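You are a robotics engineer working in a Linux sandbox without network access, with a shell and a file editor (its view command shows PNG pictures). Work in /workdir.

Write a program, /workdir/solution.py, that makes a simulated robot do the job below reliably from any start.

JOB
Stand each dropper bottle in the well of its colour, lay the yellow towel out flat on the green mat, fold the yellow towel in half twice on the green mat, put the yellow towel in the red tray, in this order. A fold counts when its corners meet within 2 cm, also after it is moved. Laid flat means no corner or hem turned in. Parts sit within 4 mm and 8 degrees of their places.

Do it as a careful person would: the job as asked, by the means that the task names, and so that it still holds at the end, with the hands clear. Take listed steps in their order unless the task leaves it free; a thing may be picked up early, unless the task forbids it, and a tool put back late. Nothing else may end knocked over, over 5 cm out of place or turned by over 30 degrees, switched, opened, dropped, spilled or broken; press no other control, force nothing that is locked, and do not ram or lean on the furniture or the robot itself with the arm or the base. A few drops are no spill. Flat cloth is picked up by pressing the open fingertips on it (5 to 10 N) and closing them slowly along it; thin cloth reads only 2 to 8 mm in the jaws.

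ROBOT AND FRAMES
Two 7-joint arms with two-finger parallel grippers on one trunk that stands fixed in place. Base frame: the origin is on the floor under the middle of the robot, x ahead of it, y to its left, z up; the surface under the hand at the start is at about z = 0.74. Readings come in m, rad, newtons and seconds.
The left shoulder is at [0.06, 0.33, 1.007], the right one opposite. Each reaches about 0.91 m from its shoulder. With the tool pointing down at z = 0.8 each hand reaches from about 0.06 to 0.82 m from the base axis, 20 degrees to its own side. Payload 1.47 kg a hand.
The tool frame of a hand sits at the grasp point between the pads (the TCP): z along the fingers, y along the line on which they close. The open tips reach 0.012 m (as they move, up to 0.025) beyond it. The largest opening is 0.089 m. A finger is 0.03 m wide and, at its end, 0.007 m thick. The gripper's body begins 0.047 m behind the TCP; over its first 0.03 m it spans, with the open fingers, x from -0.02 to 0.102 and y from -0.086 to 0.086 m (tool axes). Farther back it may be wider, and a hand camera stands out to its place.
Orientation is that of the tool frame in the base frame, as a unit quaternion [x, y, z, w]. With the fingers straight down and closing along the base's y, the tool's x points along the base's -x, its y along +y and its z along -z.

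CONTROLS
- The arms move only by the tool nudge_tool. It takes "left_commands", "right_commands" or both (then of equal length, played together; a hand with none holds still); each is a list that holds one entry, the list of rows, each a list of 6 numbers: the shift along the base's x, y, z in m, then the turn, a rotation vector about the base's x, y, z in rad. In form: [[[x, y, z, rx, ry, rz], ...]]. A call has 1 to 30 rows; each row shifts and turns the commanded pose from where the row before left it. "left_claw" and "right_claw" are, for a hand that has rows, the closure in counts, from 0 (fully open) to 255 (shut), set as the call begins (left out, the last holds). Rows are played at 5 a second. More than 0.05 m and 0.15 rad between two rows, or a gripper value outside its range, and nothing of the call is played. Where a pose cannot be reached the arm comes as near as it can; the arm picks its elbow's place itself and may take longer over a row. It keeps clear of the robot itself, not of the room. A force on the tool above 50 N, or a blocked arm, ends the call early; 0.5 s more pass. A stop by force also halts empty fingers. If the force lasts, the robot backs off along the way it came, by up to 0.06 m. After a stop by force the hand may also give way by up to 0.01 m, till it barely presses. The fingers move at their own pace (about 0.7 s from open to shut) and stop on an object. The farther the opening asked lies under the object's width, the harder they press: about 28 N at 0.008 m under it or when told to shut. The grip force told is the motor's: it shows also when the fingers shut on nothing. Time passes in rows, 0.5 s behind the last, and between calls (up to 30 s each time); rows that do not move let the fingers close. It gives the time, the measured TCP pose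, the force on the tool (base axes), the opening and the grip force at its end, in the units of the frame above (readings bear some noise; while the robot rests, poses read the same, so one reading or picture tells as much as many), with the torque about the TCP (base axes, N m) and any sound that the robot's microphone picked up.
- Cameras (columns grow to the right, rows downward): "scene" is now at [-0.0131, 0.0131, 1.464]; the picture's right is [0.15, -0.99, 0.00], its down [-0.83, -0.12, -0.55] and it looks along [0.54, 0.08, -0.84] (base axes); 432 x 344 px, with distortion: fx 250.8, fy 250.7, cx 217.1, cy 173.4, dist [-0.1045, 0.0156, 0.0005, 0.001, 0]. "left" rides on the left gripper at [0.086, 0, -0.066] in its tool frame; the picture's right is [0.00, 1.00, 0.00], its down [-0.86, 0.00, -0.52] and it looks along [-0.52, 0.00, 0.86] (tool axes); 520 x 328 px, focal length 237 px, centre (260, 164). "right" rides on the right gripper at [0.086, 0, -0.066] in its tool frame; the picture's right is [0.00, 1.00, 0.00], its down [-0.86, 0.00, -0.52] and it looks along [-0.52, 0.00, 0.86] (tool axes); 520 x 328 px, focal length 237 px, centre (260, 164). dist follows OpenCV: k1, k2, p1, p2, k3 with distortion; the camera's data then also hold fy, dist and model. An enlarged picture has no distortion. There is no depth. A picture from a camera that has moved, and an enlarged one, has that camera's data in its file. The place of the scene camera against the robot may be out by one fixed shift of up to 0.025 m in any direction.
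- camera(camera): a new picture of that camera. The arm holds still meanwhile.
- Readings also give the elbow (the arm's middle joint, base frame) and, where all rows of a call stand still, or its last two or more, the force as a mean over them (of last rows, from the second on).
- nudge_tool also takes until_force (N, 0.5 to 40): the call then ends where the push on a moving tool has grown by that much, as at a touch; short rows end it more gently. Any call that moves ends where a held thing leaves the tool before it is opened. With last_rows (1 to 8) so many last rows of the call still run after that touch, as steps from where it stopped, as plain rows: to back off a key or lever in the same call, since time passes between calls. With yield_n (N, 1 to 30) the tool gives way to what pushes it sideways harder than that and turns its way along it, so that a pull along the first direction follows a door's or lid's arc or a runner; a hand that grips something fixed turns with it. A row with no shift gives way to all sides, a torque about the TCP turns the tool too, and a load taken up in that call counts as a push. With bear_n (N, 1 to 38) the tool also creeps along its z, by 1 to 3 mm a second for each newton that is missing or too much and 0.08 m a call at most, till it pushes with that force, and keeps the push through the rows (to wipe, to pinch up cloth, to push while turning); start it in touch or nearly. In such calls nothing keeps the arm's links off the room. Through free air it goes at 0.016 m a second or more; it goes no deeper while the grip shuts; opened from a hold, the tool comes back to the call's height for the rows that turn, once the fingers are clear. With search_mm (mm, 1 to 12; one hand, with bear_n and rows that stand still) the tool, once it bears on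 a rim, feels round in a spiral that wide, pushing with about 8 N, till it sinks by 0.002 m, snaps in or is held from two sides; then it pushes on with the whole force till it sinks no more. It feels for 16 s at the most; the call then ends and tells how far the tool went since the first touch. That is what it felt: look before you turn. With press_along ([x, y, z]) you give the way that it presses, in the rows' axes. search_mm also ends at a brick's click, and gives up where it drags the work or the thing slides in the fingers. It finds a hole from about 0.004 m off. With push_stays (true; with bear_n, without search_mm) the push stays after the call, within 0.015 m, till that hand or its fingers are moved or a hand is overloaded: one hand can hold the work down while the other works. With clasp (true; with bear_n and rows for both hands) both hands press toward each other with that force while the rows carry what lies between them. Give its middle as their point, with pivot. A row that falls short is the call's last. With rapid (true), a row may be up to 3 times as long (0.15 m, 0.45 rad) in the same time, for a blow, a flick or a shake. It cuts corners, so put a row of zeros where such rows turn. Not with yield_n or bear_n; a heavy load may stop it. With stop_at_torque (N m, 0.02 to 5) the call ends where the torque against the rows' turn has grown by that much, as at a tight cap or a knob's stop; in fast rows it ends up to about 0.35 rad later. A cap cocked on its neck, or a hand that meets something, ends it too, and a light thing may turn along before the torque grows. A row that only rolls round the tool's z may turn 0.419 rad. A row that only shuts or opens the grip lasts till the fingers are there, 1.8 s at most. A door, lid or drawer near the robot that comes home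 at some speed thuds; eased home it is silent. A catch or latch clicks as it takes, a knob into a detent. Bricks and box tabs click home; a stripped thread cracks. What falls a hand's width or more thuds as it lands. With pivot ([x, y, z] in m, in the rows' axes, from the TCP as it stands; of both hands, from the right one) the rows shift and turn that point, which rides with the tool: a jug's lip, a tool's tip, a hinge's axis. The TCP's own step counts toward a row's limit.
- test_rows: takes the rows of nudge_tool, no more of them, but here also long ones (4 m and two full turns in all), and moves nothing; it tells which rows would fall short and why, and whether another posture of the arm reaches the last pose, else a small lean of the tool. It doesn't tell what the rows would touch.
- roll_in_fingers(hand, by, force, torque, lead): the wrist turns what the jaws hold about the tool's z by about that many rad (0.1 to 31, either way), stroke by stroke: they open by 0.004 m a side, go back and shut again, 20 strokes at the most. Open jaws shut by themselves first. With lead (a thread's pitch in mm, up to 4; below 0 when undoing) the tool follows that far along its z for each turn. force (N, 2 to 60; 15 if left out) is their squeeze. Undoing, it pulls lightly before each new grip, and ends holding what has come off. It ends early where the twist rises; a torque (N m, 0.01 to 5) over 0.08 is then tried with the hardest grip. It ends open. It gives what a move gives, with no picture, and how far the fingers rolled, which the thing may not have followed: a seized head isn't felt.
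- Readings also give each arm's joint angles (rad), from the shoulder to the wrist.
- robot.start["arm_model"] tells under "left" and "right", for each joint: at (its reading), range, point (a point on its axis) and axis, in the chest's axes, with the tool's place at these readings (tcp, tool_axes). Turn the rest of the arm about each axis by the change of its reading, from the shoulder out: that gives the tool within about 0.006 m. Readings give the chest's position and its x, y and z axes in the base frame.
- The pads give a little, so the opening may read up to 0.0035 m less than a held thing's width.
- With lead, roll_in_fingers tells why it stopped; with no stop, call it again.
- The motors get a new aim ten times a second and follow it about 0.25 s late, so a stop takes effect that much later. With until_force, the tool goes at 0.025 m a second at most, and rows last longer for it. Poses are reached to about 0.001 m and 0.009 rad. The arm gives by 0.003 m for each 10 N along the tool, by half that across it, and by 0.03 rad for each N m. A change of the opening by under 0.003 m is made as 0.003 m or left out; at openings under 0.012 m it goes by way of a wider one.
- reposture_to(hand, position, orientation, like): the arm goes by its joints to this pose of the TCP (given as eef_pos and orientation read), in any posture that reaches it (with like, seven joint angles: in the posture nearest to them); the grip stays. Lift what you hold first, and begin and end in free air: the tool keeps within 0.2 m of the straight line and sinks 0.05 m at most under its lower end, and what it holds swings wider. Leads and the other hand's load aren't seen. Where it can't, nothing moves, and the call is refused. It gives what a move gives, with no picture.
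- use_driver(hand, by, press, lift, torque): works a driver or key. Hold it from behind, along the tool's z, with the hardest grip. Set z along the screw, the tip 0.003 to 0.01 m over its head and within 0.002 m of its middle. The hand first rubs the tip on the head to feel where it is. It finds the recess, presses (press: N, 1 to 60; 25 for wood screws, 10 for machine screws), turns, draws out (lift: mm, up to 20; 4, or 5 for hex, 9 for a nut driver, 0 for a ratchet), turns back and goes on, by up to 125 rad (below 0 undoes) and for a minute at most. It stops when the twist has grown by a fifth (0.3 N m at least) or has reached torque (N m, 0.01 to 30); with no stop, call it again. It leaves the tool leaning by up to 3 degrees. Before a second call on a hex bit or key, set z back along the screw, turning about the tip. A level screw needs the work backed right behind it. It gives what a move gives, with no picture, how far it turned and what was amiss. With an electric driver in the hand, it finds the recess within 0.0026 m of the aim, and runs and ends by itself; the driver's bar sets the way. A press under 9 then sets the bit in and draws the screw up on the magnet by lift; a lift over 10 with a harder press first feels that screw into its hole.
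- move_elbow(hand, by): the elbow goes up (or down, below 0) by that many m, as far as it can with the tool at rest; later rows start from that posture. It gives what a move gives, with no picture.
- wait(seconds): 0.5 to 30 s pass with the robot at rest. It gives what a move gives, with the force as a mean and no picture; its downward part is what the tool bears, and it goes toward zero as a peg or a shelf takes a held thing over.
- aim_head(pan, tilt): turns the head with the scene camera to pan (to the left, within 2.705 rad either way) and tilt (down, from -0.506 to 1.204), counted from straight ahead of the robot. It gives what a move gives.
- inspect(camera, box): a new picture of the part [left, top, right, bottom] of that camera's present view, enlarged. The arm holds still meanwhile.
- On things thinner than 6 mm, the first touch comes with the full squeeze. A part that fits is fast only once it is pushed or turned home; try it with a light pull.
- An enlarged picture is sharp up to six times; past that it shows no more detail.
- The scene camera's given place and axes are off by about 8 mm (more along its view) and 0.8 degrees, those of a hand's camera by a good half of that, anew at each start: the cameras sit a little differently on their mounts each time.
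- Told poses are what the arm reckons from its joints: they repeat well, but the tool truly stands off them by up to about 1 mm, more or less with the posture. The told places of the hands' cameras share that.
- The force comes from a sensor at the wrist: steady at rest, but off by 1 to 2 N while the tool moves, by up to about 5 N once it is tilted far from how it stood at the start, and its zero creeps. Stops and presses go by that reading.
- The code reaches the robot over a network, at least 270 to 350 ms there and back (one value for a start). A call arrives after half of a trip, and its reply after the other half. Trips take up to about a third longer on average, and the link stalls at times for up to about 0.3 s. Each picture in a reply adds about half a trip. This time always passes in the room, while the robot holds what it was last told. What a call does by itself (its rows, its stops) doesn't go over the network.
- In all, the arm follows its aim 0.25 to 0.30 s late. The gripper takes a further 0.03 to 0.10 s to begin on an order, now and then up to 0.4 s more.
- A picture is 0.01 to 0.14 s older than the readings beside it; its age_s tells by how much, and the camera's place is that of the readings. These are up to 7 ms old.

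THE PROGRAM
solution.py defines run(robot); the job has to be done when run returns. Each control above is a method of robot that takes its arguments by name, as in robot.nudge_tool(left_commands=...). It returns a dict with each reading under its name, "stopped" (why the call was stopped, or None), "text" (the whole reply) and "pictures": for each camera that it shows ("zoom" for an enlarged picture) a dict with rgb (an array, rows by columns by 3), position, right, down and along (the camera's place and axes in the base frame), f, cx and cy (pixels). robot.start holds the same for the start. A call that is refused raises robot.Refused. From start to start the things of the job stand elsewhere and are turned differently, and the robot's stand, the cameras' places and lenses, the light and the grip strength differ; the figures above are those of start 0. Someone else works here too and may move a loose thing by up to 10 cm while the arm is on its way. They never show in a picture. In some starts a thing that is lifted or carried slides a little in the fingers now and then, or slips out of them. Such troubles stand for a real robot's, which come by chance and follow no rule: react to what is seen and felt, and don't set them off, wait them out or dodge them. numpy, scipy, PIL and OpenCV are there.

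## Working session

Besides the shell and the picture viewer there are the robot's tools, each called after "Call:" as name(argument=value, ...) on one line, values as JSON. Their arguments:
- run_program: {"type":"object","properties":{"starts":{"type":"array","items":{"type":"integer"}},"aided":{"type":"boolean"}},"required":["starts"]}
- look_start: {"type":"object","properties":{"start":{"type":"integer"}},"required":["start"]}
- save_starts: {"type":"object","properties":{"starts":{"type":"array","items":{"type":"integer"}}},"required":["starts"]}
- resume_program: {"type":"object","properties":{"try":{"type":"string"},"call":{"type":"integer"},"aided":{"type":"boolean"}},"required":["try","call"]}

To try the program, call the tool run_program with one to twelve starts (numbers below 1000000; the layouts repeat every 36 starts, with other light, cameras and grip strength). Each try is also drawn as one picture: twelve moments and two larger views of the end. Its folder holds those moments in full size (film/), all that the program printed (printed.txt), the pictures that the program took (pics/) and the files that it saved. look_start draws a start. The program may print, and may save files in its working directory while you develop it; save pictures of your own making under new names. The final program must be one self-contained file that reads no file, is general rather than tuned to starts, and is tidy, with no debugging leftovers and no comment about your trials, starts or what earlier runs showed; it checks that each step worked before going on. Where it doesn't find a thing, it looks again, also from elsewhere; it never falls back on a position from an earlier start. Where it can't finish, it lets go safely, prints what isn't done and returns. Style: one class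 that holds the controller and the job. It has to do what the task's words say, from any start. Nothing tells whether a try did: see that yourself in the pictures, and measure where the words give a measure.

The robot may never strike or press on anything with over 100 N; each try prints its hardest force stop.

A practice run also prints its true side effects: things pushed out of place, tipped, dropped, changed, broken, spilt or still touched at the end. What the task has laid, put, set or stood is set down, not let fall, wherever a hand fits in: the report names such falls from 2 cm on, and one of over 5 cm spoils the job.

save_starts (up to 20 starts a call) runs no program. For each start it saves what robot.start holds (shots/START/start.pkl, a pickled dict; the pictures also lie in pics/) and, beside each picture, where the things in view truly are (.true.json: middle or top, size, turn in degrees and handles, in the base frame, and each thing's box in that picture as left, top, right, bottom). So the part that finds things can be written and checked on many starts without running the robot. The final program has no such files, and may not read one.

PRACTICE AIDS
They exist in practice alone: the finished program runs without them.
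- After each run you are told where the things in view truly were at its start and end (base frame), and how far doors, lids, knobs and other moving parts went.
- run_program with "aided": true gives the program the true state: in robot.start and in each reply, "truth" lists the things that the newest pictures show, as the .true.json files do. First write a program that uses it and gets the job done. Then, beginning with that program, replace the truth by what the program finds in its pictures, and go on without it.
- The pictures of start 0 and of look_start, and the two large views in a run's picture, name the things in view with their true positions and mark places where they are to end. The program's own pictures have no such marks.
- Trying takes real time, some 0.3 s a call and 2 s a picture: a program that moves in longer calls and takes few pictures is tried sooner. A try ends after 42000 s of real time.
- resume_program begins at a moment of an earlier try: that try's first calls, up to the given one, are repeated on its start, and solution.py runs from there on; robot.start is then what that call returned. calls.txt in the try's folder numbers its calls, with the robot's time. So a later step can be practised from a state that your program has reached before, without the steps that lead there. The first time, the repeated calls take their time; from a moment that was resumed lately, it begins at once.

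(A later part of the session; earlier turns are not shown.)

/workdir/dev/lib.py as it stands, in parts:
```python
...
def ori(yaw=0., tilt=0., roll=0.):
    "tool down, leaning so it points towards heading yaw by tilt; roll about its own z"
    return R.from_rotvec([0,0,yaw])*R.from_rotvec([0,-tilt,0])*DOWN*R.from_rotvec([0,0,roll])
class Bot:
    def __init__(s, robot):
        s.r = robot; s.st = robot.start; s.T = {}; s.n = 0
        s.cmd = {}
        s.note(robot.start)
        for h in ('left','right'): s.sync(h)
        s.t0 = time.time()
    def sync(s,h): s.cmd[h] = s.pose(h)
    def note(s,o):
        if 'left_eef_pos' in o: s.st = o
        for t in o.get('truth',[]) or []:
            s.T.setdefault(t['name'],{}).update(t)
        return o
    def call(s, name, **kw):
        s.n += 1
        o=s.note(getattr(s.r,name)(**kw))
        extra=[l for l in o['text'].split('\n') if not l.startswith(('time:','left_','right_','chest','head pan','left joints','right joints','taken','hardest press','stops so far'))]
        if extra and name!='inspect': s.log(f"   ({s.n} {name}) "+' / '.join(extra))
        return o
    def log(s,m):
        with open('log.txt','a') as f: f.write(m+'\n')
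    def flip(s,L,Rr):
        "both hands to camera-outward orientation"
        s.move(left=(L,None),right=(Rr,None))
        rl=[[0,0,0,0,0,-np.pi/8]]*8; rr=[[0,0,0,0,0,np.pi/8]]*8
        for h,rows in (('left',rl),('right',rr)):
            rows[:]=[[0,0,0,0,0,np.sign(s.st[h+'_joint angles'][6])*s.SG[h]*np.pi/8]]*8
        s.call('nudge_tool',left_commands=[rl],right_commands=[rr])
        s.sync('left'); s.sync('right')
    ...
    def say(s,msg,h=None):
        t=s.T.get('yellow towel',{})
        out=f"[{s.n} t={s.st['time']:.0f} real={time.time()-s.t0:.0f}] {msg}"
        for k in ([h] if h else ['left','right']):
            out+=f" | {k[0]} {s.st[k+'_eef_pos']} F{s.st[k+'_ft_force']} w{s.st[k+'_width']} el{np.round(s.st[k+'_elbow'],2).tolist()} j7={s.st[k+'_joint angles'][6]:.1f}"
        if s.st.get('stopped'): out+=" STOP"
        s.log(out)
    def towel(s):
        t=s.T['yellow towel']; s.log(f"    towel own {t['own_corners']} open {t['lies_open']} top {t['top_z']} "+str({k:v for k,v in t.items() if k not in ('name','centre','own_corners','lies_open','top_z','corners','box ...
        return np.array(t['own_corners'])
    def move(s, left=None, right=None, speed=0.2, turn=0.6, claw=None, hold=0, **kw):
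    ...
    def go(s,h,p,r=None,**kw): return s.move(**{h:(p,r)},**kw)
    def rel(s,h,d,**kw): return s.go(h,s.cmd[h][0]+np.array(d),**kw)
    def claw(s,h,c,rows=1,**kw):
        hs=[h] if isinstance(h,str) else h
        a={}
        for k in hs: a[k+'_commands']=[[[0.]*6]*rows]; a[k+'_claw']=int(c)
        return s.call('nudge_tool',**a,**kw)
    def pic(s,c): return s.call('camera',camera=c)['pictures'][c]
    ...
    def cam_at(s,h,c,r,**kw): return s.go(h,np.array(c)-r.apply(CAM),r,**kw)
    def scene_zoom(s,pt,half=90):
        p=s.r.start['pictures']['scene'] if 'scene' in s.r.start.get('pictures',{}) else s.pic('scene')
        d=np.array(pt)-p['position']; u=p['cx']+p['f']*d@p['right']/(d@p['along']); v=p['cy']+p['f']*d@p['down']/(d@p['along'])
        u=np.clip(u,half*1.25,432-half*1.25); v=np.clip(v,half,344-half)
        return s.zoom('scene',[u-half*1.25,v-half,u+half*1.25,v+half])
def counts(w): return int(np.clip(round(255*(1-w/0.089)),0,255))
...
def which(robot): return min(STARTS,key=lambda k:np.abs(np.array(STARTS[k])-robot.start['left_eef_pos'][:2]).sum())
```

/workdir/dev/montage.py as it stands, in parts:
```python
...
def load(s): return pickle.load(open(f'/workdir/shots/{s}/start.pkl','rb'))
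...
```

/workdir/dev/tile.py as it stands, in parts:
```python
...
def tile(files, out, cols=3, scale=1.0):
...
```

View /workdir/dev/v.png

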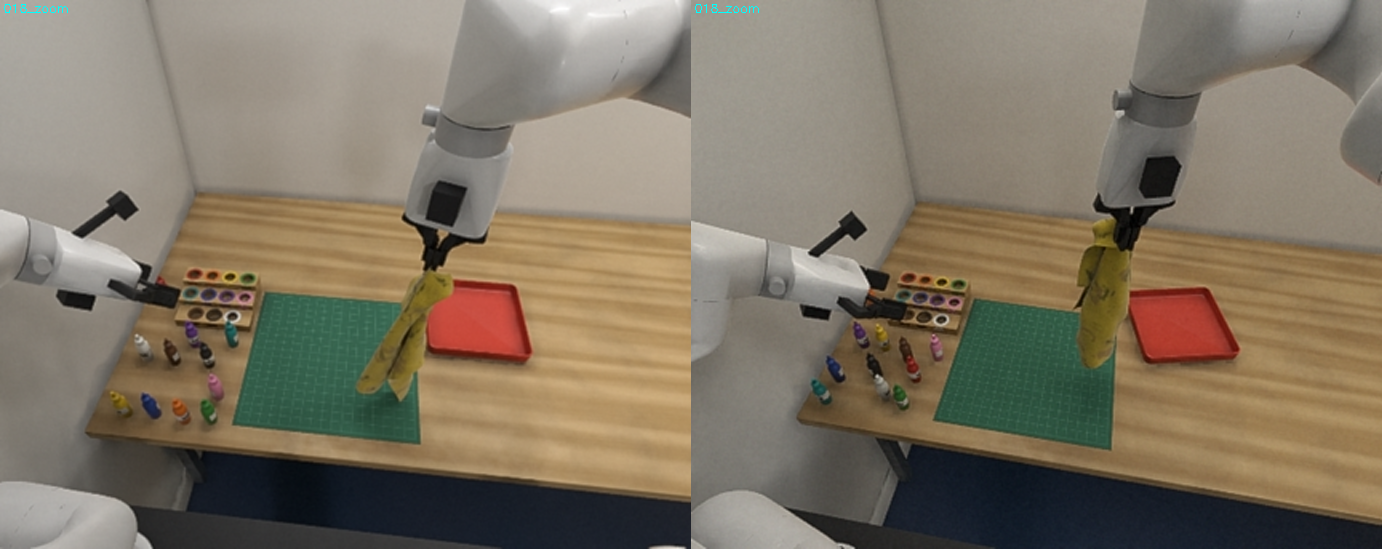

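```bash
cd /workdir; cat > dev/kin.py <<'E'
import numpy as np
def rod(axis, angle):
    K=np.array([[0,-axis[2],axis[1]],[axis[2],0,-axis[0]],[-axis[1],axis[0],0]])
    return np.eye(3)+np.sin(angle)*K+(1-np.cos(angle))*K@K
class Arm:
    def __init__(s, start, h):
        m=start['arm_model'][h]
        s.at=np.array(m['at']); s.rng=np.array(m['range'])
        s.P=np.array(m['point'])+start['chest position']; s.A=np.array(m['axis']); s.A/=np.linalg.norm(s.A,axis=1)[:,None]
        s.tcp=np.array(m['tcp'])+start['chest position']; s.Rt=np.array(m['tool_axes']).T
    def fk(s,q):
        Rm=np.eye(3); t=np.zeros(3); P=[];A=[]
        for i in range(7):
            p=Rm@s.P[i]+t; a=Rm@s.A[i]; P.append(p);A.append(a)
            Q=rod(a,q[i]-s.at[i]); Rm=Q@Rm; t=Q@(t-p)+p
        return np.array(P),np.array(A),Rm@s.tcp+t,Rm@s.Rt
E
cat > dev/ov.py <<'E'
import sys; sys.path.insert(0,'/workdir/dev')
from kin import *; import pickle,cv2,json; from tile import tile
def proj(pic,X):
    d=X-pic['position']; z=d@pic['along']; x=d@pic['right']/z; y=d@pic['down']/z
    if 'dist' in pic: r2=x*x+y*y; k=1+pic['dist'][0]*r2+pic['dist'][1]*r2*r2; x,y=x*k,y*k
    return pic['cx']+pic['f']*x,pic['cy']+pic['f']*y,z
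ims=[]
for k in (3,5,7,12,19,35):
    d=pickle.load(open(f'/workdir/shots/{k}/start.pkl','rb')); pic=d['pictures']['scene']
    im=cv2.resize(pic['rgb'][:,:,::-1],None,fx=1.4,fy=1.4,interpolation=cv2.INTER_CUBIC)
    for h in ('left','right'):
        a=Arm(d,h); P,A,t,Rt=a.fk(np.array(d[h+'_joint angles']))
        sg=1 if h=='left' else -1
        S=[(P[3],.06),(P[3]+sg*.085*A[3],.06),(P[4],.05),(P[5]+sg*.055*A[5],.05),(P[6],.045),(P[6]-.076*Rt[:,2]*1,.045),(t-.11*Rt[:,2],.05),(t,.005)]
        for c,r in S:
            u,v,z=proj(pic,c)
            if z>0.05 and abs(u)<900: cv2.circle(im,(int(u*1.4),int(v*1.4)),int(1.4*pic['f']*r/z),(0,0,255),1)
        if k==3: print(h,P.round(3),A.round(2),t)
    ims.append(im)
tile(ims,'/workdir/dev/v.png',3)
E
python3 dev/ov.py
```

```text
left [[ 0.06   0.33   1.007]
 [ 0.06   0.33   1.007]
 [-0.077  0.368  1.263]
 [-0.033  0.357  1.289]
 [ 0.309  0.278  1.311]
 [ 0.309  0.278  1.311]
 [ 0.383  0.26   1.214]] [[ 0.    0.   -1.  ]
 [ 0.26  0.96  0.  ]
 [ 0.47 -0.13 -0.87]
 [ 0.23  0.97 -0.02]
 [-0.96  0.23  0.16]
 [ 0.23  0.97  0.  ]
 [ 0.   -0.    1.  ]] [0.38245146 0.26047209 1.06380067]
right [[ 0.06  -0.33   1.007]
 [ 0.06  -0.33   1.007]
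 [ 0.022 -0.358  1.296]
 [ 0.061 -0.324  1.305]
 [ 0.33  -0.098  1.316]
 [ 0.33  -0.098  1.316]
 [ 0.388 -0.05   1.219]] [[ 0.    0.    1.  ]
 [-0.59  0.81  0.  ]
 [-0.13 -0.09  0.99]
 [-0.64  0.77 -0.01]
 [ 0.75  0.63 -0.19]
 [-0.64  0.77  0.  ]
 [-0.   -0.   -1.  ]] [ 0.38805192 -0.04977012  1.06934438]
```

View /workdir/dev/v.png

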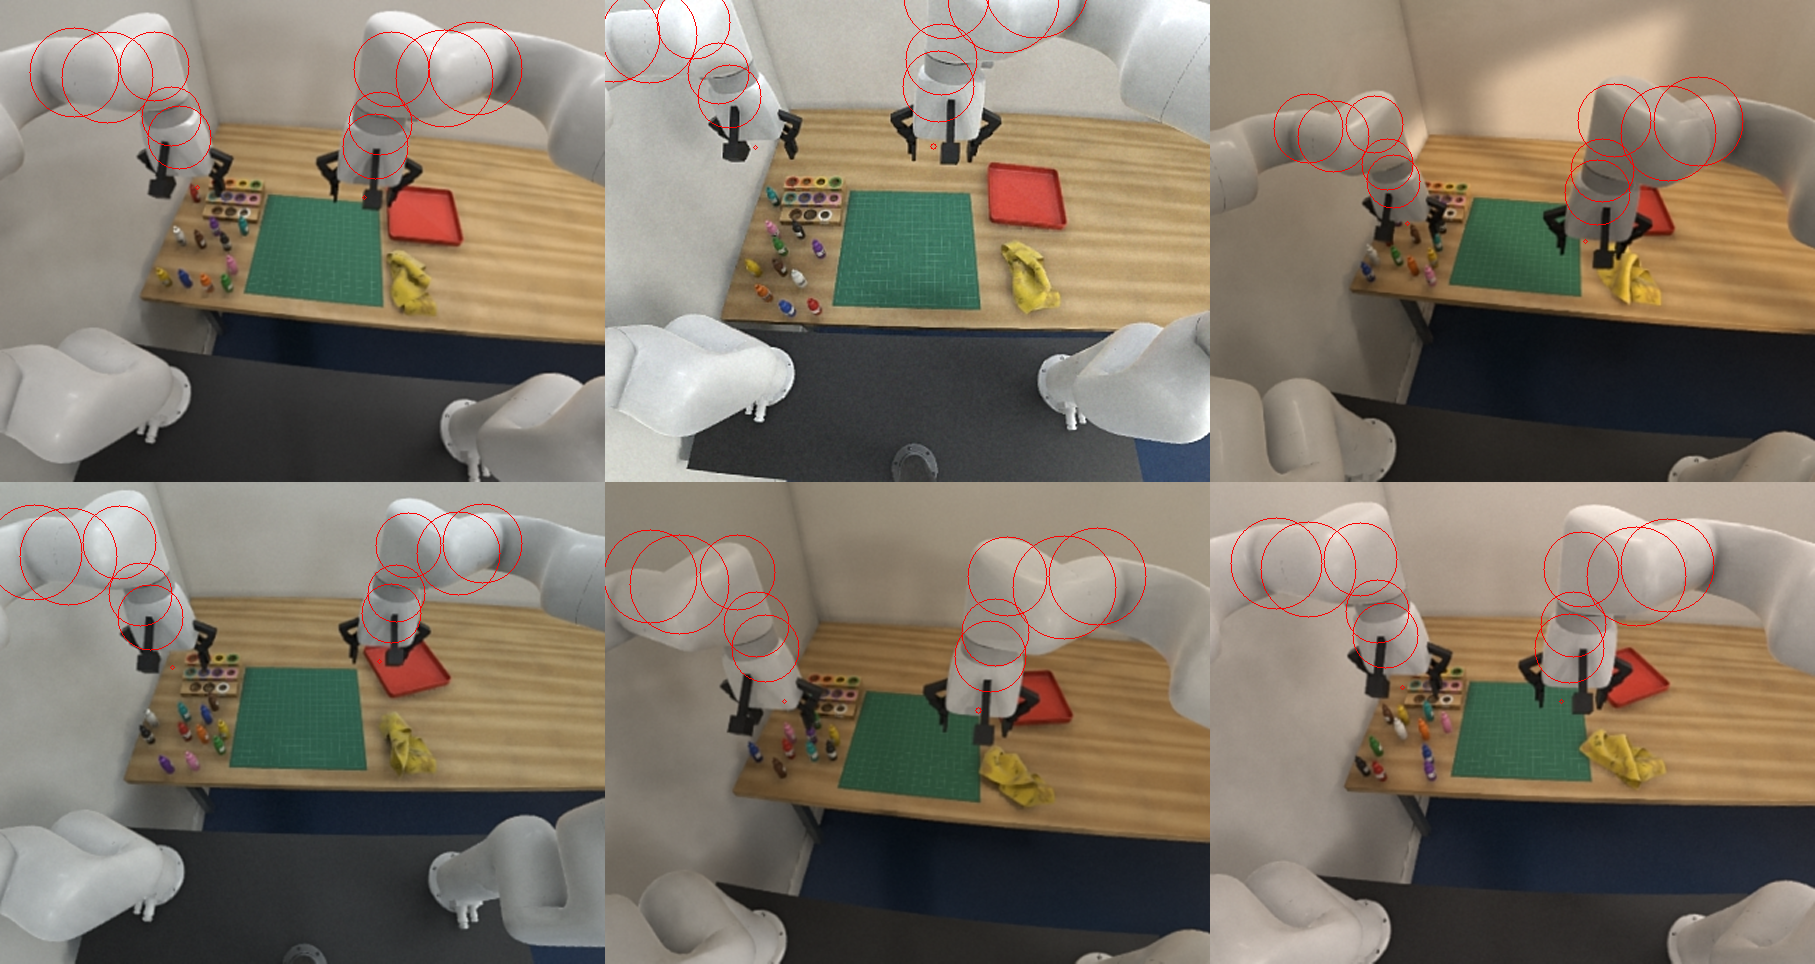

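```bash
cd /workdir; cat > dev/kin.py <<'E'
import numpy as np
from scipy.spatial.transform import Rotation as R
class Arm:
    "batch kinematics from robot.start['arm_model']"
    def __init__(s, start, h):
        m=start['arm_model'][h]; s.side=1 if h=='left' else -1
        s.at=np.array(m['at']); s.rng=np.array(m['range'])
        s.P=np.array(m['point'])+start['chest position']; s.A=np.array(m['axis']); s.A/=np.linalg.norm(s.A,axis=1)[:,None]
        s.tcp=np.array(m['tcp'])+start['chest position']; s.Rt=R.from_matrix(np.array(m['tool_axes']).T).as_matrix()
    def fk(s,q):
        q=np.atleast_2d(q); n=len(q)
        Rm=np.tile(np.eye(3),(n,1,1)); t=np.zeros((n,3)); P=np.zeros((n,7,3)); A=np.zeros((n,7,3))
        for i in range(7):
            P[:,i]=Rm@s.P[i]+t; A[:,i]=Rm@s.A[i]
            Q=R.from_rotvec(A[:,i]*(q[:,i:i+1]-s.at[i])).as_matrix()
            Rm=Q@Rm; t=np.einsum('nij,nj->ni',Q,t-P[:,i])+P[:,i]
        return P,A,Rm@s.tcp+t,Rm@s.Rt
    def swivel(s,P):
        u=P[:,4]-P[:,0]; u/=np.linalg.norm(u,axis=1)[:,None]
        inn=np.cross(u,[0,0,1.])*s.side; inn/=np.linalg.norm(inn,axis=1)[:,None]
        up=np.cross(inn,u)*s.side
        e=P[:,3]-P[:,0]; a=(e*inn).sum(1); b=(e*up).sum(1); r2=a*a+b*b
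        return np.arctan2(a,b),(inn*b[:,None]-up*a[:,None])/r2[:,None]
    def solve(s,q,pos,rot,sw=None,steps=25,W=None):
        q=np.array(np.broadcast_to(q,(len(pos),7)))
        for _ in range(steps):
            P,A,t,Rt=s.fk(q)
            e=np.c_[pos-t,0.3*R.from_matrix(rot@Rt.transpose(0,2,1)).as_rotvec()]
            J=np.concatenate([np.cross(A,t[:,None]-P),0.3*A],2).transpose(0,2,1)
            err=np.linalg.norm(e,axis=1)
            if sw is not None:
                a,g=s.swivel(P)
                Js=np.zeros((len(q),7)); Js[:,:3]=(np.cross(A[:,:3],P[:,3:4]-P[:,:3])*g[:,None]).sum(2)
                J=np.concatenate([J,0.1*Js[:,None]],1); e=np.c_[e,0.1*(sw-a)]
            if np.abs(e).max()<1e-4: break
            Jt=J.transpose(0,2,1) if W is None else J.transpose(0,2,1)*W[:,None]
            dq=(Jt@np.linalg.solve(J@Jt+1e-4*np.eye(J.shape[1]),e[...,None]))[...,0]
            dq*=np.minimum(1,0.4/(np.abs(dq).max(1)+1e-9))[:,None]
            q=np.clip(q+dq,s.rng[:,0]+0.02,s.rng[:,1]-0.02)
        return q,err
    def balls(s,q):
        P,A,t,Rt=s.fk(q); k=s.side
        d=-k*A[:,4]; W=P[:,4]; a4=k*A[:,3]; a6=k*A[:,5]; x,y,z=Rt.transpose(2,0,1)
        C=[(P[:,3],.06),(P[:,3]+.085*a4,.065),(W-.27*d+.06*a4,.065),(W-.17*d,.055),(W-.08*d+.04*a6,.045),(W+.055*a6,.05),(W,.05),(P[:,6],.045),(P[:,6]-.11*z,.045),
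           (t-.1*z+.03*y,.04),(t-.1*z-.03*y,.04),(t-.105*z-.05*x,.025),(t-.066*z+.086*x,.022)]
        return np.stack([c for c,r in C],1),np.array([r for c,r in C])
    def ymax(s,q):
        C,r=s.balls(q); return (C[...,1]+r).max(1)
E
python3 - <<'E'
s=open('/workdir/dev/lib.py').read()
s=s.replace("        s.t0 = time.time()\n","        s.t0 = time.time(); s.hist=[]\n        s.arm={h:Arm(MODEL,h) for h in ('left','right')}\n")
s=s.replace("        o=s.note(getattr(s.r,name)(**kw))\n","""        q0={h:s.st[h+'_joint angles'] for h in ('left','right')}
        o=s.note(getattr(s.r,name)(**kw))
        s.hist.append((name,kw,q0,{k:v for k,v in o.items() if k not in ('pictures','truth')})); pickle.dump(s.hist,open('hist.pkl','wb'))
""")
s=s.replace("    def flip(s,L,Rr):","""    def q(s,h): return np.array(s.st[h+'_joint angles'])
    def posture(s,h,p,r,sw):
        a=s.arm[h]; q0=s.q(h)
        seeds=np.array([q0,[1.2,.7,-1.4,1.9,.6,1.5,0],[-1.9,-.7,1.7,1.9,.6,1.5,0],[.3,0,0,1.9,0,1.3,0]])
        q,err=a.solve(seeds,np.tile(p,(4,1)),np.tile(r.as_matrix(),(4,1,1)),sw,60)
        cost=np.abs(q-q0).sum(1)+1e4*err+30*np.abs(a.swivel(a.fk(q)[0])[0]-sw)+5*np.maximum(0,np.abs(q[:,[0,2,4,6]])-2.5).sum(1)
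        q=q[cost.argmin()]
        ym=a.ymax(q0+np.linspace(0,1,12)[:,None]*(q-q0))
        s.call('reposture_to',hand=h,position=list(map(float,p)),orientation=r.as_quat().tolist(),like=q.tolist())
        s.cmd[h]=(np.array(p,float),r)
        s.log(f"   posture {h} want {q.round(2)} got {s.q(h).round(2)} ymax {ym.max():.3f}")
    def flip(s,L,Rr):""")
s=s.replace("""j7={s.st[k+'_joint angles'][6]:.1f}\"""","""j7={s.st[k+'_joint angles'][6]:.1f} sw={s.arm[k].swivel(s.arm[k].fk(s.q(k))[0])[0][0]:.2f} ym={s.arm[k].ymax(s.q(k))[0]:.2f}\"""")
s=s.replace(""" el{np.round(s.st[k+'_elbow'],2).tolist()}""","")
s=s.replace("if extra and name!='inspect'","extra=[l[:110] for l in extra if 'as much as was asked' not in l]\n        if extra and name!='inspect'")
import pickle
d=pickle.load(open('/workdir/shots/3/start.pkl','rb'))
s+="MODEL="+repr({k:d[k] for k in ('arm_model','chest position')})+"\n"
s+='''
def ext(w): return 0.025-0.013*(w/0.089)**3
def wrap(a,c=0): return (a-c+np.pi/2)%np.pi-np.pi/2+c
def pinch(b,h,pt,yaw,w=0.04,z0=0.742,force=7,tilt=0,pic=True):
    "closing axis is at yaw+90deg"
    r=ori(yaw,tilt); z=r.apply([0,0,1]); tip=np.array([pt[0],pt[1],z0])
    tcp=tip-z*ext(w)
    if tilt: tcp=tcp-r.apply([1,0,0])*(-0.015*np.sign(tilt))
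    b.go(h,tcp+[0,0,0.09],r,claw=counts(w),speed=0.24,turn=0.7)
    b.go(h,tcp+[0,0,0.012])
    b.go(h,tcp-[0,0,0.01],until_force=3,speed=0.03); b.say('touch',h)
    b.claw(h,counts(w),rows=2,bear_n=force,press_along=[0,0,-1])
    b.claw(h,255,rows=2,bear_n=force,press_along=[0,0,-1]); b.sync(h); b.say('shut',h); b.towel()
    if pic: b.pic(h)
def top_view(b,h,mat,z=1.10):
    b.cam_at(h,[mat[0],mat[1],z],ori(0,0.54),claw=0,speed=0.24,turn=0.7); b.say('look',h)
    p=b.pic(h); b.towel(); return p
'''
open('/workdir/dev/lib.py','w').write(s)
E
cat > dev/e3.py <<'E'
def run(robot):
    b=Bot(robot); k=which(robot)
    mat=np.array(b.T['green mat']['top']); c=b.towel(); tw=np.array(b.T['yellow towel']['centre'])
    b.posture('left',[0.42,0.25,1.05],ori(),0.6); b.posture('right',[0.42,-0.25,1.05],ori(),0.); b.say('flipped')
    if k in (18,):
        rng=np.random.default_rng(0)
        b.go('right',[0.35,-0.45,1.0],ori())
        for i in range(26):
            p=np.array([rng.uniform(.3,.72),rng.uniform(-.05,.33),rng.uniform(.9,1.05)]); r=ori(rng.uniform(-1.5,0.6),rng.uniform(0,.6) if p[0]>.45 else 0)
            a=b.arm['left']; q=b.q('left')[None]; p0,r0=b.cmd['left']; ym=0
            for f in np.linspace(0,1,11)[1:]:
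                q,e=a.solve(q,(p0+f*(p-p0))[None],(R.from_rotvec(f*(r*r0.inv()).as_rotvec())*r0).as_matrix()[None]); ym=max(ym,a.ymax(q)[0])
            if ym>0.46 or e[0]>1e-3: b.posture('left',p0,r0,0.7); continue
            b.go('left',p,r,speed=0.24,turn=0.7); b.say(f'pred {q[0].round(2)} got {b.q("left").round(2)}','left')
            if b.arm['left'].ymax(b.q('left'))[0]>0.44: b.posture('left',*b.cmd['left'],0.7)
        return
    d=c[0,:2]-tw[:2]; d/=np.linalg.norm(d)
    a=np.arctan2(d[1],d[0])
    pinch(b,'right',c[0,:2]-d*0.025,wrap(a,0.3),w=0.035,z0=0.74)
    p=b.cmd['right'][0]
    b.move(right=[([p[0],p[1],1.0],None),([mat[0],mat[1]+0.10,1.18],ori(0.6,0.9))],speed=0.24,turn=0.7); b.say('hang'); b.towel()
    b.scene_zoom([mat[0],mat[1],0.95],130)
    b.move(right=[([mat[0],mat[1]+0.15,1.10],None),([mat[0],mat[1]-0.20,0.775],ori(1.57,0.3))]); b.say('laid'); b.towel()
    b.claw('right',counts(0.05)); b.rel('right',[0,-0.02,0.08])
    top_view(b,'right',mat); c=b.towel()
    b.go('right',[0.4,-0.35,1.0],ori(0,0.3),speed=0.24,turn=0.7)
    tw=np.array(b.T['yellow towel']['centre'])
    i=np.argmax(c[:,1]); d=c[i,:2]-tw[:2]; d/=np.linalg.norm(d); a=np.arctan2(d[1],d[0])
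    pinch(b,'left',c[i,:2]-d*0.025,wrap(a,-1.0),w=0.035)
    p=b.cmd['left'][0]
    b.move(left=[([p[0],p[1]-0.05,1.0],None),([mat[0],mat[1]-0.10,1.18],ori(-0.6,0.9))],speed=0.24,turn=0.7); b.say('hang'); b.towel()
    b.scene_zoom([mat[0],mat[1],0.95],130)
    b.move(left=[([mat[0],mat[1]-0.19,1.14],None),([mat[0],mat[1]+0.13,0.80],ori(-1.2,0.0))]); b.say('laid'); b.towel()
    b.claw('left',counts(0.03)); b.rel('left',[0,0,0.12])
    top_view(b,'left',mat)
E
cat dev/kin.py dev/lib.py dev/e3.py > solution.py; cat > dev/t.py <<'E'
import sys; sys.path.insert(0,'/workdir/dev')
from kin import *; import pickle
DOWN=R.from_quat([1,0,0,0])
for k in range(0,36):
    d=pickle.load(open(f'/workdir/shots/{k}/start.pkl','rb')); a=Arm(d,'left'); q0=np.array(d['left_joint angles'])
    seeds=np.array([q0,[1.2,.7,-1.4,1.9,.6,1.5,0],[-1.9,-.7,1.7,1.9,.6,1.5,0],[.3,0,0,1.9,0,1.3,0]]); sw=.6
    q,err=a.solve(seeds,np.tile([.42,.25,1.05],(4,1)),np.tile(DOWN.as_matrix(),(4,1,1)),sw,60)
    cost=np.abs(q-q0).sum(1)+1e4*err+30*np.abs(a.swivel(a.fk(q)[0])[0]-sw)+5*np.maximum(0,np.abs(q[:,[0,2,4,6]])-2.5).sum(1)
    q=q[cost.argmin()]; ym=a.ymax(q0+np.linspace(0,1,12)[:,None]*(q-q0))
    import json; my=[t for t in json.load(open(f'/workdir/shots/{k}/pics/000_scene.true.json'))['things'] if t['name']=='green mat'][0]['top'][1]
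    print(k,'sw0 %.2f'%a.swivel(a.fk(q0)[0])[0][0],q.round(1),'clear start %.3f path %.3f end %.3f'%(my+.475-ym[0],my+.475-ym.max(),my+.475-ym[-1]))
E
python3 dev/t.py
```

```text
0 sw0 0.30 [-0.8 -0.6  0.8  2.2  0.4  1.4 -0.2] clear start 0.050 path 0.050 end 0.204
1 sw0 -0.04 [-0.8 -0.6  0.8  2.2  0.4  1.4 -0.2] clear start -0.007 path -0.007 end 0.153
2 sw0 1.39 [ 2.3  0.6 -2.3  2.2  0.4  1.4 -0.2] clear start 0.075 path 0.075 end 0.154
3 sw0 -0.03 [-0.8 -0.6  0.8  2.2  0.4  1.4 -0.2] clear start -0.005 path -0.005 end 0.154
4 sw0 0.65 [-0.8 -0.6  0.8  2.2  0.4  1.4 -0.2] clear start 0.186 path 0.186 end 0.254
5 sw0 -0.10 [-0.8 -0.6  0.8  2.2  0.4  1.4 -0.2] clear start -0.008 path -0.008 end 0.154
6 sw0 -0.50 [-0.8 -0.6  0.8  2.2  0.4  1.4 -0.2] clear start 0.010 path 0.010 end 0.254
7 sw0 -0.33 [-0.8 -0.6  0.8  2.2  0.4  1.4 -0.2] clear start -0.007 path -0.007 end 0.204
8 sw0 1.39 [ 2.3  0.6 -2.3  2.2  0.4  1.4 -0.2] clear start 0.081 path 0.081 end 0.153
9 sw0 0.57 [-0.8 -0.6  0.8  2.2  0.4  1.4 -0.2] clear start 0.107 path 0.107 end 0.154
10 sw0 -0.11 [-0.8 -0.6  0.8  2.2  0.4  1.4 -0.2] clear start -0.004 path -0.004 end 0.154
11 sw0 0.40 [-0.8 -0.6  0.8  2.2  0.4  1.4 -0.2] clear start 0.141 path 0.141 end 0.204
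12 sw0 -0.06 [-0.8 -0.6  0.8  2.2  0.4  1.4 -0.2] clear start -0.012 path -0.012 end 0.154
13 sw0 -0.33 [-0.8 -0.6  0.8  2.2  0.4  1.4 -0.2] clear start -0.008 path -0.008 end 0.204
14 sw0 0.30 [-0.8 -0.6  0.8  2.2  0.4  1.4 -0.2] clear start 0.071 path 0.071 end 0.153
15 sw0 0.48 [-0.8 -0.6  0.8  2.2  0.4  1.4 -0.2] clear start 0.095 path 0.095 end 0.154
16 sw0 -0.17 [-0.8 -0.6  0.8  2.2  0.4  1.4 -0.2] clear start 0.017 path 0.017 end 0.204
17 sw0 -0.03 [-0.8 -0.6  0.8  2.2  0.4  1.4 -0.2] clear start 0.002 path 0.002 end 0.154
18 sw0 -0.09 [-0.8 -0.6  0.8  2.2  0.4  1.4 -0.2] clear start 0.003 path 0.002 end 0.153
19 sw0 -0.24 [-0.8 -0.6  0.8  2.2  0.4  1.4 -0.2] clear start 0.002 path 0.002 end 0.204
20 sw0 0.47 [-0.8 -0.6  0.8  2.2  0.4  1.4 -0.2] clear start 0.060 path 0.060 end 0.204
21 sw0 -0.11 [-0.8 -0.6  0.8  2.2  0.4  1.4 -0.2] clear start -0.011 path -0.011 end 0.154
22 sw0 0.46 [-0.8 -0.6  0.8  2.2  0.4  1.4 -0.2] clear start 0.046 path 0.046 end 0.204
23 sw0 -0.05 [-0.8 -0.6  0.8  2.2  0.4  1.4 -0.2] clear start 0.013 path 0.010 end 0.154
24 sw0 0.54 [-0.8 -0.6  0.8  2.2  0.4  1.4 -0.2] clear start 0.186 path 0.186 end 0.254
25 sw0 0.04 [-0.8 -0.6  0.8  2.2  0.4  1.4 -0.2] clear start 0.029 path 0.029 end 0.154
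26 sw0 0.56 [-0.8 -0.6  0.8  2.2  0.4  1.4 -0.2] clear start 0.136 path 0.127 end 0.154
27 sw0 0.60 [-0.8 -0.6  0.8  2.2  0.4  1.4 -0.2] clear start 0.152 path 0.150 end 0.204
28 sw0 -0.11 [-0.8 -0.6  0.8  2.2  0.4  1.4 -0.2] clear start -0.008 path -0.008 end 0.154
29 sw0 -0.07 [-0.8 -0.6  0.8  2.2  0.4  1.4 -0.2] clear start -0.010 path -0.010 end 0.154
30 sw0 -0.09 [-0.8 -0.6  0.8  2.2  0.4  1.4 -0.2] clear start -0.003 path -0.003 end 0.153
31 sw0 -0.05 [-0.8 -0.6  0.8  2.2  0.4  1.4 -0.2] clear start -0.008 path -0.008 end 0.154
32 sw0 0.72 [-0.8 -0.6  0.8  2.2  0.4  1.4 -0.2] clear start 0.148 path 0.130 end 0.153
33 sw0 -0.06 [-0.8 -0.6  0.8  2.2  0.4  1.4 -0.2] clear start -0.010 path -0.010 end 0.153
34 sw0 0.48 [-0.8 -0.6  0.8  2.2  0.4  1.4 -0.2] clear start 0.086 path 0.086 end 0.204
35 sw0 -0.09 [-0.8 -0.6  0.8  2.2  0.4  1.4 -0.2] clear start -0.012 path -0.012 end 0.154
```

Call:
run_program(starts=[18,0,3,11], aided=true)

```text
start 18: the program ran to its end; ended at 82 s after 31 calls; force stops 0; side effects: none; picture: runs/006_start18/film.png
truly, at the start (base frame, m): red dropper bottle middle [0.531, 0.238, 0.778], turned 178.0 degrees; orange dropper bottle middle [0.829, 0.432, 0.778], turned -26.0 degrees; yellow dropper bottle middle [0.616, 0.286, 0.778], turned 35.0 degrees; green dropper bottle middle [0.548, 0.354, 0.778], turned 46.0 degrees; teal dropper bottle middle [0.731, 0.243, 0.778], turned 147.0 degrees; blue dropper bottle middle [0.602, 0.37, 0.778], turned -133.0 degrees; purple dropper bottle middle [0.672, 0.252, 0.778], turned 179.0 degrees; pink dropper bottle middle [0.704, 0.383, 0.778], turned -146.0 degrees; brown dropper bottle middle [0.568, 0.434, 0.778], turned 23.0 degrees; black dropper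 bottle middle [0.675, 0.304, 0.778], turned -168.0 degrees; white dropper bottle middle [0.758, 0.415, 0.778], turned 171.0 degrees; yellow towel middle [0.61, -0.271, 0.758], its own corners [[0.53, -0.353, 0.741], [0.611, -0.285, 0.741], [0.617, -0.291, 0.797], [0.512, -0.256, 0.741]], 21% lying open; green mat top [0.71, 0.025, 0.742], turned -90.0 degrees; red tray top [0.896, -0.296, 0.744], turned -82.0 degrees; bottle stand middle [0.83, 0.3, 0.767], turned -90.0 degrees
truly, at the end (base frame, m): red dropper bottle middle [0.531, 0.238, 0.778], turned 178.0 degrees; orange dropper bottle middle [0.829, 0.432, 0.778], turned -26.0 degrees; yellow dropper bottle middle [0.616, 0.286, 0.778], turned 35.0 degrees; green dropper bottle middle [0.548, 0.354, 0.778], turned 46.0 degrees; teal dropper bottle middle [0.731, 0.243, 0.778], turned 147.0 degrees; blue dropper bottle middle [0.602, 0.37, 0.778], turned -133.0 degrees; purple dropper bottle middle [0.672, 0.252, 0.778], turned 179.0 degrees; pink dropper bottle middle [0.704, 0.383, 0.778], turned -146.0 degrees; brown dropper bottle middle [0.568, 0.434, 0.778], turned 23.0 degrees; black dropper bottle middle [0.675, 0.304, 0.778], turned -168.0 degrees; white dropper bottle middle [0.758, 0.415, 0.778], turned 171.0 degrees; yellow towel middle [0.61, -0.271, 0.758], its own corners [[0.53, -0.353, 0.741], [0.611, -0.285, 0.741], [0.617, -0.291, 0.797], [0.512, -0.256, 0.741]], 21% lying open; green mat top [0.71, 0.025, 0.742], turned -90.0 degrees; red tray top [0.896, -0.296, 0.744], turned -82.0 degrees

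start 0: the program ran to its end; ended at 65 s after 29 calls; force stops 0; side effects: none; picture: runs/006_start0/film.png
truly, at the start (base frame, m): red dropper bottle middle [0.434, 0.471, 0.778], turned 129.0 degrees; orange dropper bottle middle [0.402, 0.359, 0.778], turned 118.0 degrees; yellow dropper bottle middle [0.45, 0.289, 0.778], turned -50.0 degrees; green dropper bottle middle [0.285, 0.342, 0.778], turned -100.0 degrees; teal dropper bottle middle [0.523, 0.469, 0.778], turned 25.0 degrees; blue dropper bottle middle [0.337, 0.426, 0.778], turned 87.0 degrees; purple dropper bottle middle [0.336, 0.343, 0.778], turned 2.0 degrees; pink dropper bottle middle [0.473, 0.356, 0.778], turned 156.0 degrees; brown dropper bottle middle [0.441, 0.404, 0.778], turned -90.0 degrees; black dropper bottle middle [0.363, 0.297, 0.778], turned -128.0 degrees; white dropper bottle middle [0.334, 0.503, 0.778], turned 18.0 degrees; yellow towel middle [0.359, -0.244, 0.759], its own corners [[0.313, -0.342, 0.742], [0.366, -0.305, 0.741], [0.362, -0.2, 0.741], [0.278, -0.277, 0.748]], 18% lying open; green mat top [0.46, 0.075, 0.742], turned -90.0 degrees; red tray top [0.7, -0.244, 0.744], turned -57.0 degrees; bottle stand middle [0.58, 0.35, 0.767], turned -90.0 degrees; red tray middle [0.7, -0.244, 0.754], turned -57.0 degrees
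truly, at the end (base frame, m): red dropper bottle middle [0.434, 0.471, 0.778], turned 129.0 degrees; orange dropper bottle middle [0.402, 0.359, 0.778], turned 118.0 degrees; yellow dropper bottle middle [0.434, 0.296, 0.778], turned -28.0 degrees; green dropper bottle middle [0.285, 0.342, 0.778], turned -100.0 degrees; teal dropper bottle middle [0.523, 0.469, 0.778], turned 25.0 degrees; blue dropper bottle middle [0.337, 0.426, 0.778], turned 87.0 degrees; purple dropper bottle middle [0.336, 0.343, 0.778], turned 2.0 degrees; pink dropper bottle middle [0.473, 0.356, 0.778], turned 156.0 degrees; brown dropper bottle middle [0.441, 0.404, 0.778], turned -90.0 degrees; black dropper bottle middle [0.363, 0.297, 0.778], turned -128.0 degrees; white dropper bottle middle [0.334, 0.503, 0.778], turned 18.0 degrees; yellow towel middle [0.464, 0.163, 0.758], its own corners [[0.497, 0.011, 0.743], [0.451, 0.226, 0.744], [0.441, 0.107, 0.744], [0.505, 0.082, 0.743]], 29% lying open; green mat top [0.46, 0.075, 0.742], turned -90.0 degrees; red tray top [0.7, -0.244, 0.744], turned -57.0 degrees; bottle stand middle [0.583, 0.35, 0.767], turned -89.0 degrees; red tray middle [0.7, -0.244, 0.754], turned -57.0 degrees

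start 3: the program ran to its end; ended at 66 s after 29 calls; force stops 0; side effects: none; picture: runs/006_start3/film.png
truly, at the start (base frame, m): red dropper bottle middle [0.637, 0.43, 0.778], turned 75.0 degrees; orange dropper bottle middle [0.332, 0.297, 0.778], turned -13.0 degrees; yellow dropper bottle middle [0.333, 0.414, 0.778], turned -136.0 degrees; green dropper bottle middle [0.337, 0.246, 0.778], turned 53.0 degrees; teal dropper bottle middle [0.525, 0.245, 0.778], turned 69.0 degrees; blue dropper bottle middle [0.337, 0.358, 0.778], turned 118.0 degrees; purple dropper bottle middle [0.514, 0.328, 0.778], turned -27.0 degrees; pink dropper bottle middle [0.391, 0.246, 0.778], turned 159.0 degrees; brown dropper bottle middle [0.464, 0.357, 0.778], turned 56.0 degrees; black dropper bottle middle [0.465, 0.283, 0.778], turned -74.0 degrees; white dropper bottle middle [0.466, 0.417, 0.778], turned -85.0 degrees; yellow towel middle [0.404, -0.219, 0.758], its own corners [[0.319, -0.287, 0.741], [0.387, -0.262, 0.741], [0.425, -0.241, 0.792], [0.327, -0.19, 0.755]], 19% lying open; green mat top [0.51, 0.025, 0.742], turned -90.0 degrees; red tray top [0.65, -0.285, 0.744], turned -90.0 degrees; bottle stand middle [0.63, 0.3, 0.767], turned -90.0 degrees
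truly, at the end (base frame, m): red dropper bottle middle [0.637, 0.43, 0.778], turned 75.0 degrees; orange dropper bottle middle [0.332, 0.297, 0.778], turned -13.0 degrees; yellow dropper bottle middle [0.333, 0.414, 0.778], turned -136.0 degrees; green dropper bottle middle [0.337, 0.246, 0.778], turned 53.0 degrees; teal dropper bottle middle [0.525, 0.245, 0.778], turned 69.0 degrees; blue dropper bottle middle [0.337, 0.358, 0.778], turned 118.0 degrees; purple dropper bottle middle [0.514, 0.328, 0.778], turned -27.0 degrees; pink dropper bottle middle [0.391, 0.246, 0.778], turned 159.0 degrees; brown dropper bottle middle [0.464, 0.357, 0.778], turned 56.0 degrees; black dropper bottle middle [0.465, 0.283, 0.778], turned -74.0 degrees; white dropper bottle middle [0.466, 0.417, 0.778], turned -85.0 degrees; yellow towel middle [0.513, 0.089, 0.76], its own corners [[0.489, -0.004, 0.743], [0.496, 0.125, 0.743], [0.576, 0.049, 0.758], [0.478, 0.131, 0.745]], 23% lying open; green mat top [0.51, 0.025, 0.742], turned -90.0 degrees; red tray top [0.653, -0.285, 0.744], turned -91.0 degrees; red tray middle [0.653, -0.285, 0.754], turned -91.0 degrees; bottle stand middle [0.63, 0.3, 0.767], turned -90.0 degrees

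start 11: the program ran to its end; ended at 63 s after 29 calls; force stops 0; side effects: none; picture: runs/006_start11/film.png
truly, at the start (base frame, m): red dropper bottle middle [0.473, 0.321, 0.778], turned -16.0 degrees; orange dropper bottle middle [0.663, 0.492, 0.778], turned 76.0 degrees; yellow dropper bottle middle [0.545, 0.416, 0.778], turned -14.0 degrees; green dropper bottle middle [0.403, 0.324, 0.778], turned -101.0 degrees; teal dropper bottle middle [0.386, 0.487, 0.778], turned -86.0 degrees; blue dropper bottle middle [0.444, 0.483, 0.778], turned 89.0 degrees; purple dropper bottle middle [0.544, 0.467, 0.778], turned 9.0 degrees; pink dropper bottle middle [0.539, 0.29, 0.778], turned 37.0 degrees; brown dropper bottle middle [0.522, 0.354, 0.778], turned 129.0 degrees; black dropper bottle middle [0.467, 0.406, 0.778], turned 160.0 degrees; white dropper bottle middle [0.416, 0.367, 0.778], turned -3.0 degrees; yellow towel middle [0.439, -0.233, 0.758], its own corners [[0.396, -0.337, 0.741], [0.46, -0.301, 0.745], [0.441, -0.199, 0.741], [0.354, -0.272, 0.749]], 23% lying open; green mat top [0.56, 0.075, 0.742], turned -90.0 degrees; red tray top [0.735, -0.246, 0.744], turned -75.0 degrees; bottle stand middle [0.68, 0.35, 0.767], turned -90.0 degrees; red tray middle [0.735, -0.246, 0.754], turned -75.0 degrees
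truly, at the end (base frame, m): red dropper bottle middle [0.473, 0.321, 0.778], turned -16.0 degrees; orange dropper bottle middle [0.663, 0.492, 0.778], turned 76.0 degrees; yellow dropper bottle middle [0.545, 0.416, 0.778], turned -14.0 degrees; green dropper bottle middle [0.403, 0.324, 0.778], turned -101.0 degrees; teal dropper bottle middle [0.386, 0.487, 0.778], turned -86.0 degrees; blue dropper bottle middle [0.444, 0.483, 0.778], turned 89.0 degrees; purple dropper bottle middle [0.544, 0.467, 0.778], turned 9.0 degrees; pink dropper bottle middle [0.539, 0.29, 0.778], turned 37.0 degrees; brown dropper bottle middle [0.522, 0.354, 0.778], turned 129.0 degrees; black dropper bottle middle [0.467, 0.406, 0.778], turned 160.0 degrees; white dropper bottle middle [0.416, 0.367, 0.778], turned -3.0 degrees; yellow towel middle [0.569, 0.037, 0.752], its own corners [[0.59, -0.115, 0.749], [0.584, -0.004, 0.743], [0.547, 0.231, 0.751], [0.555, -0.032, 0.769]], 44% lying open; green mat top [0.56, 0.075, 0.742], turned -90.0 degrees; red tray top [0.735, -0.246, 0.744], turned -75.0 degrees; bottle stand middle [0.68, 0.35, 0.767], turned -90.0 degrees; red tray middle [0.735, -0.246, 0.754], turned -75.0 degrees
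```

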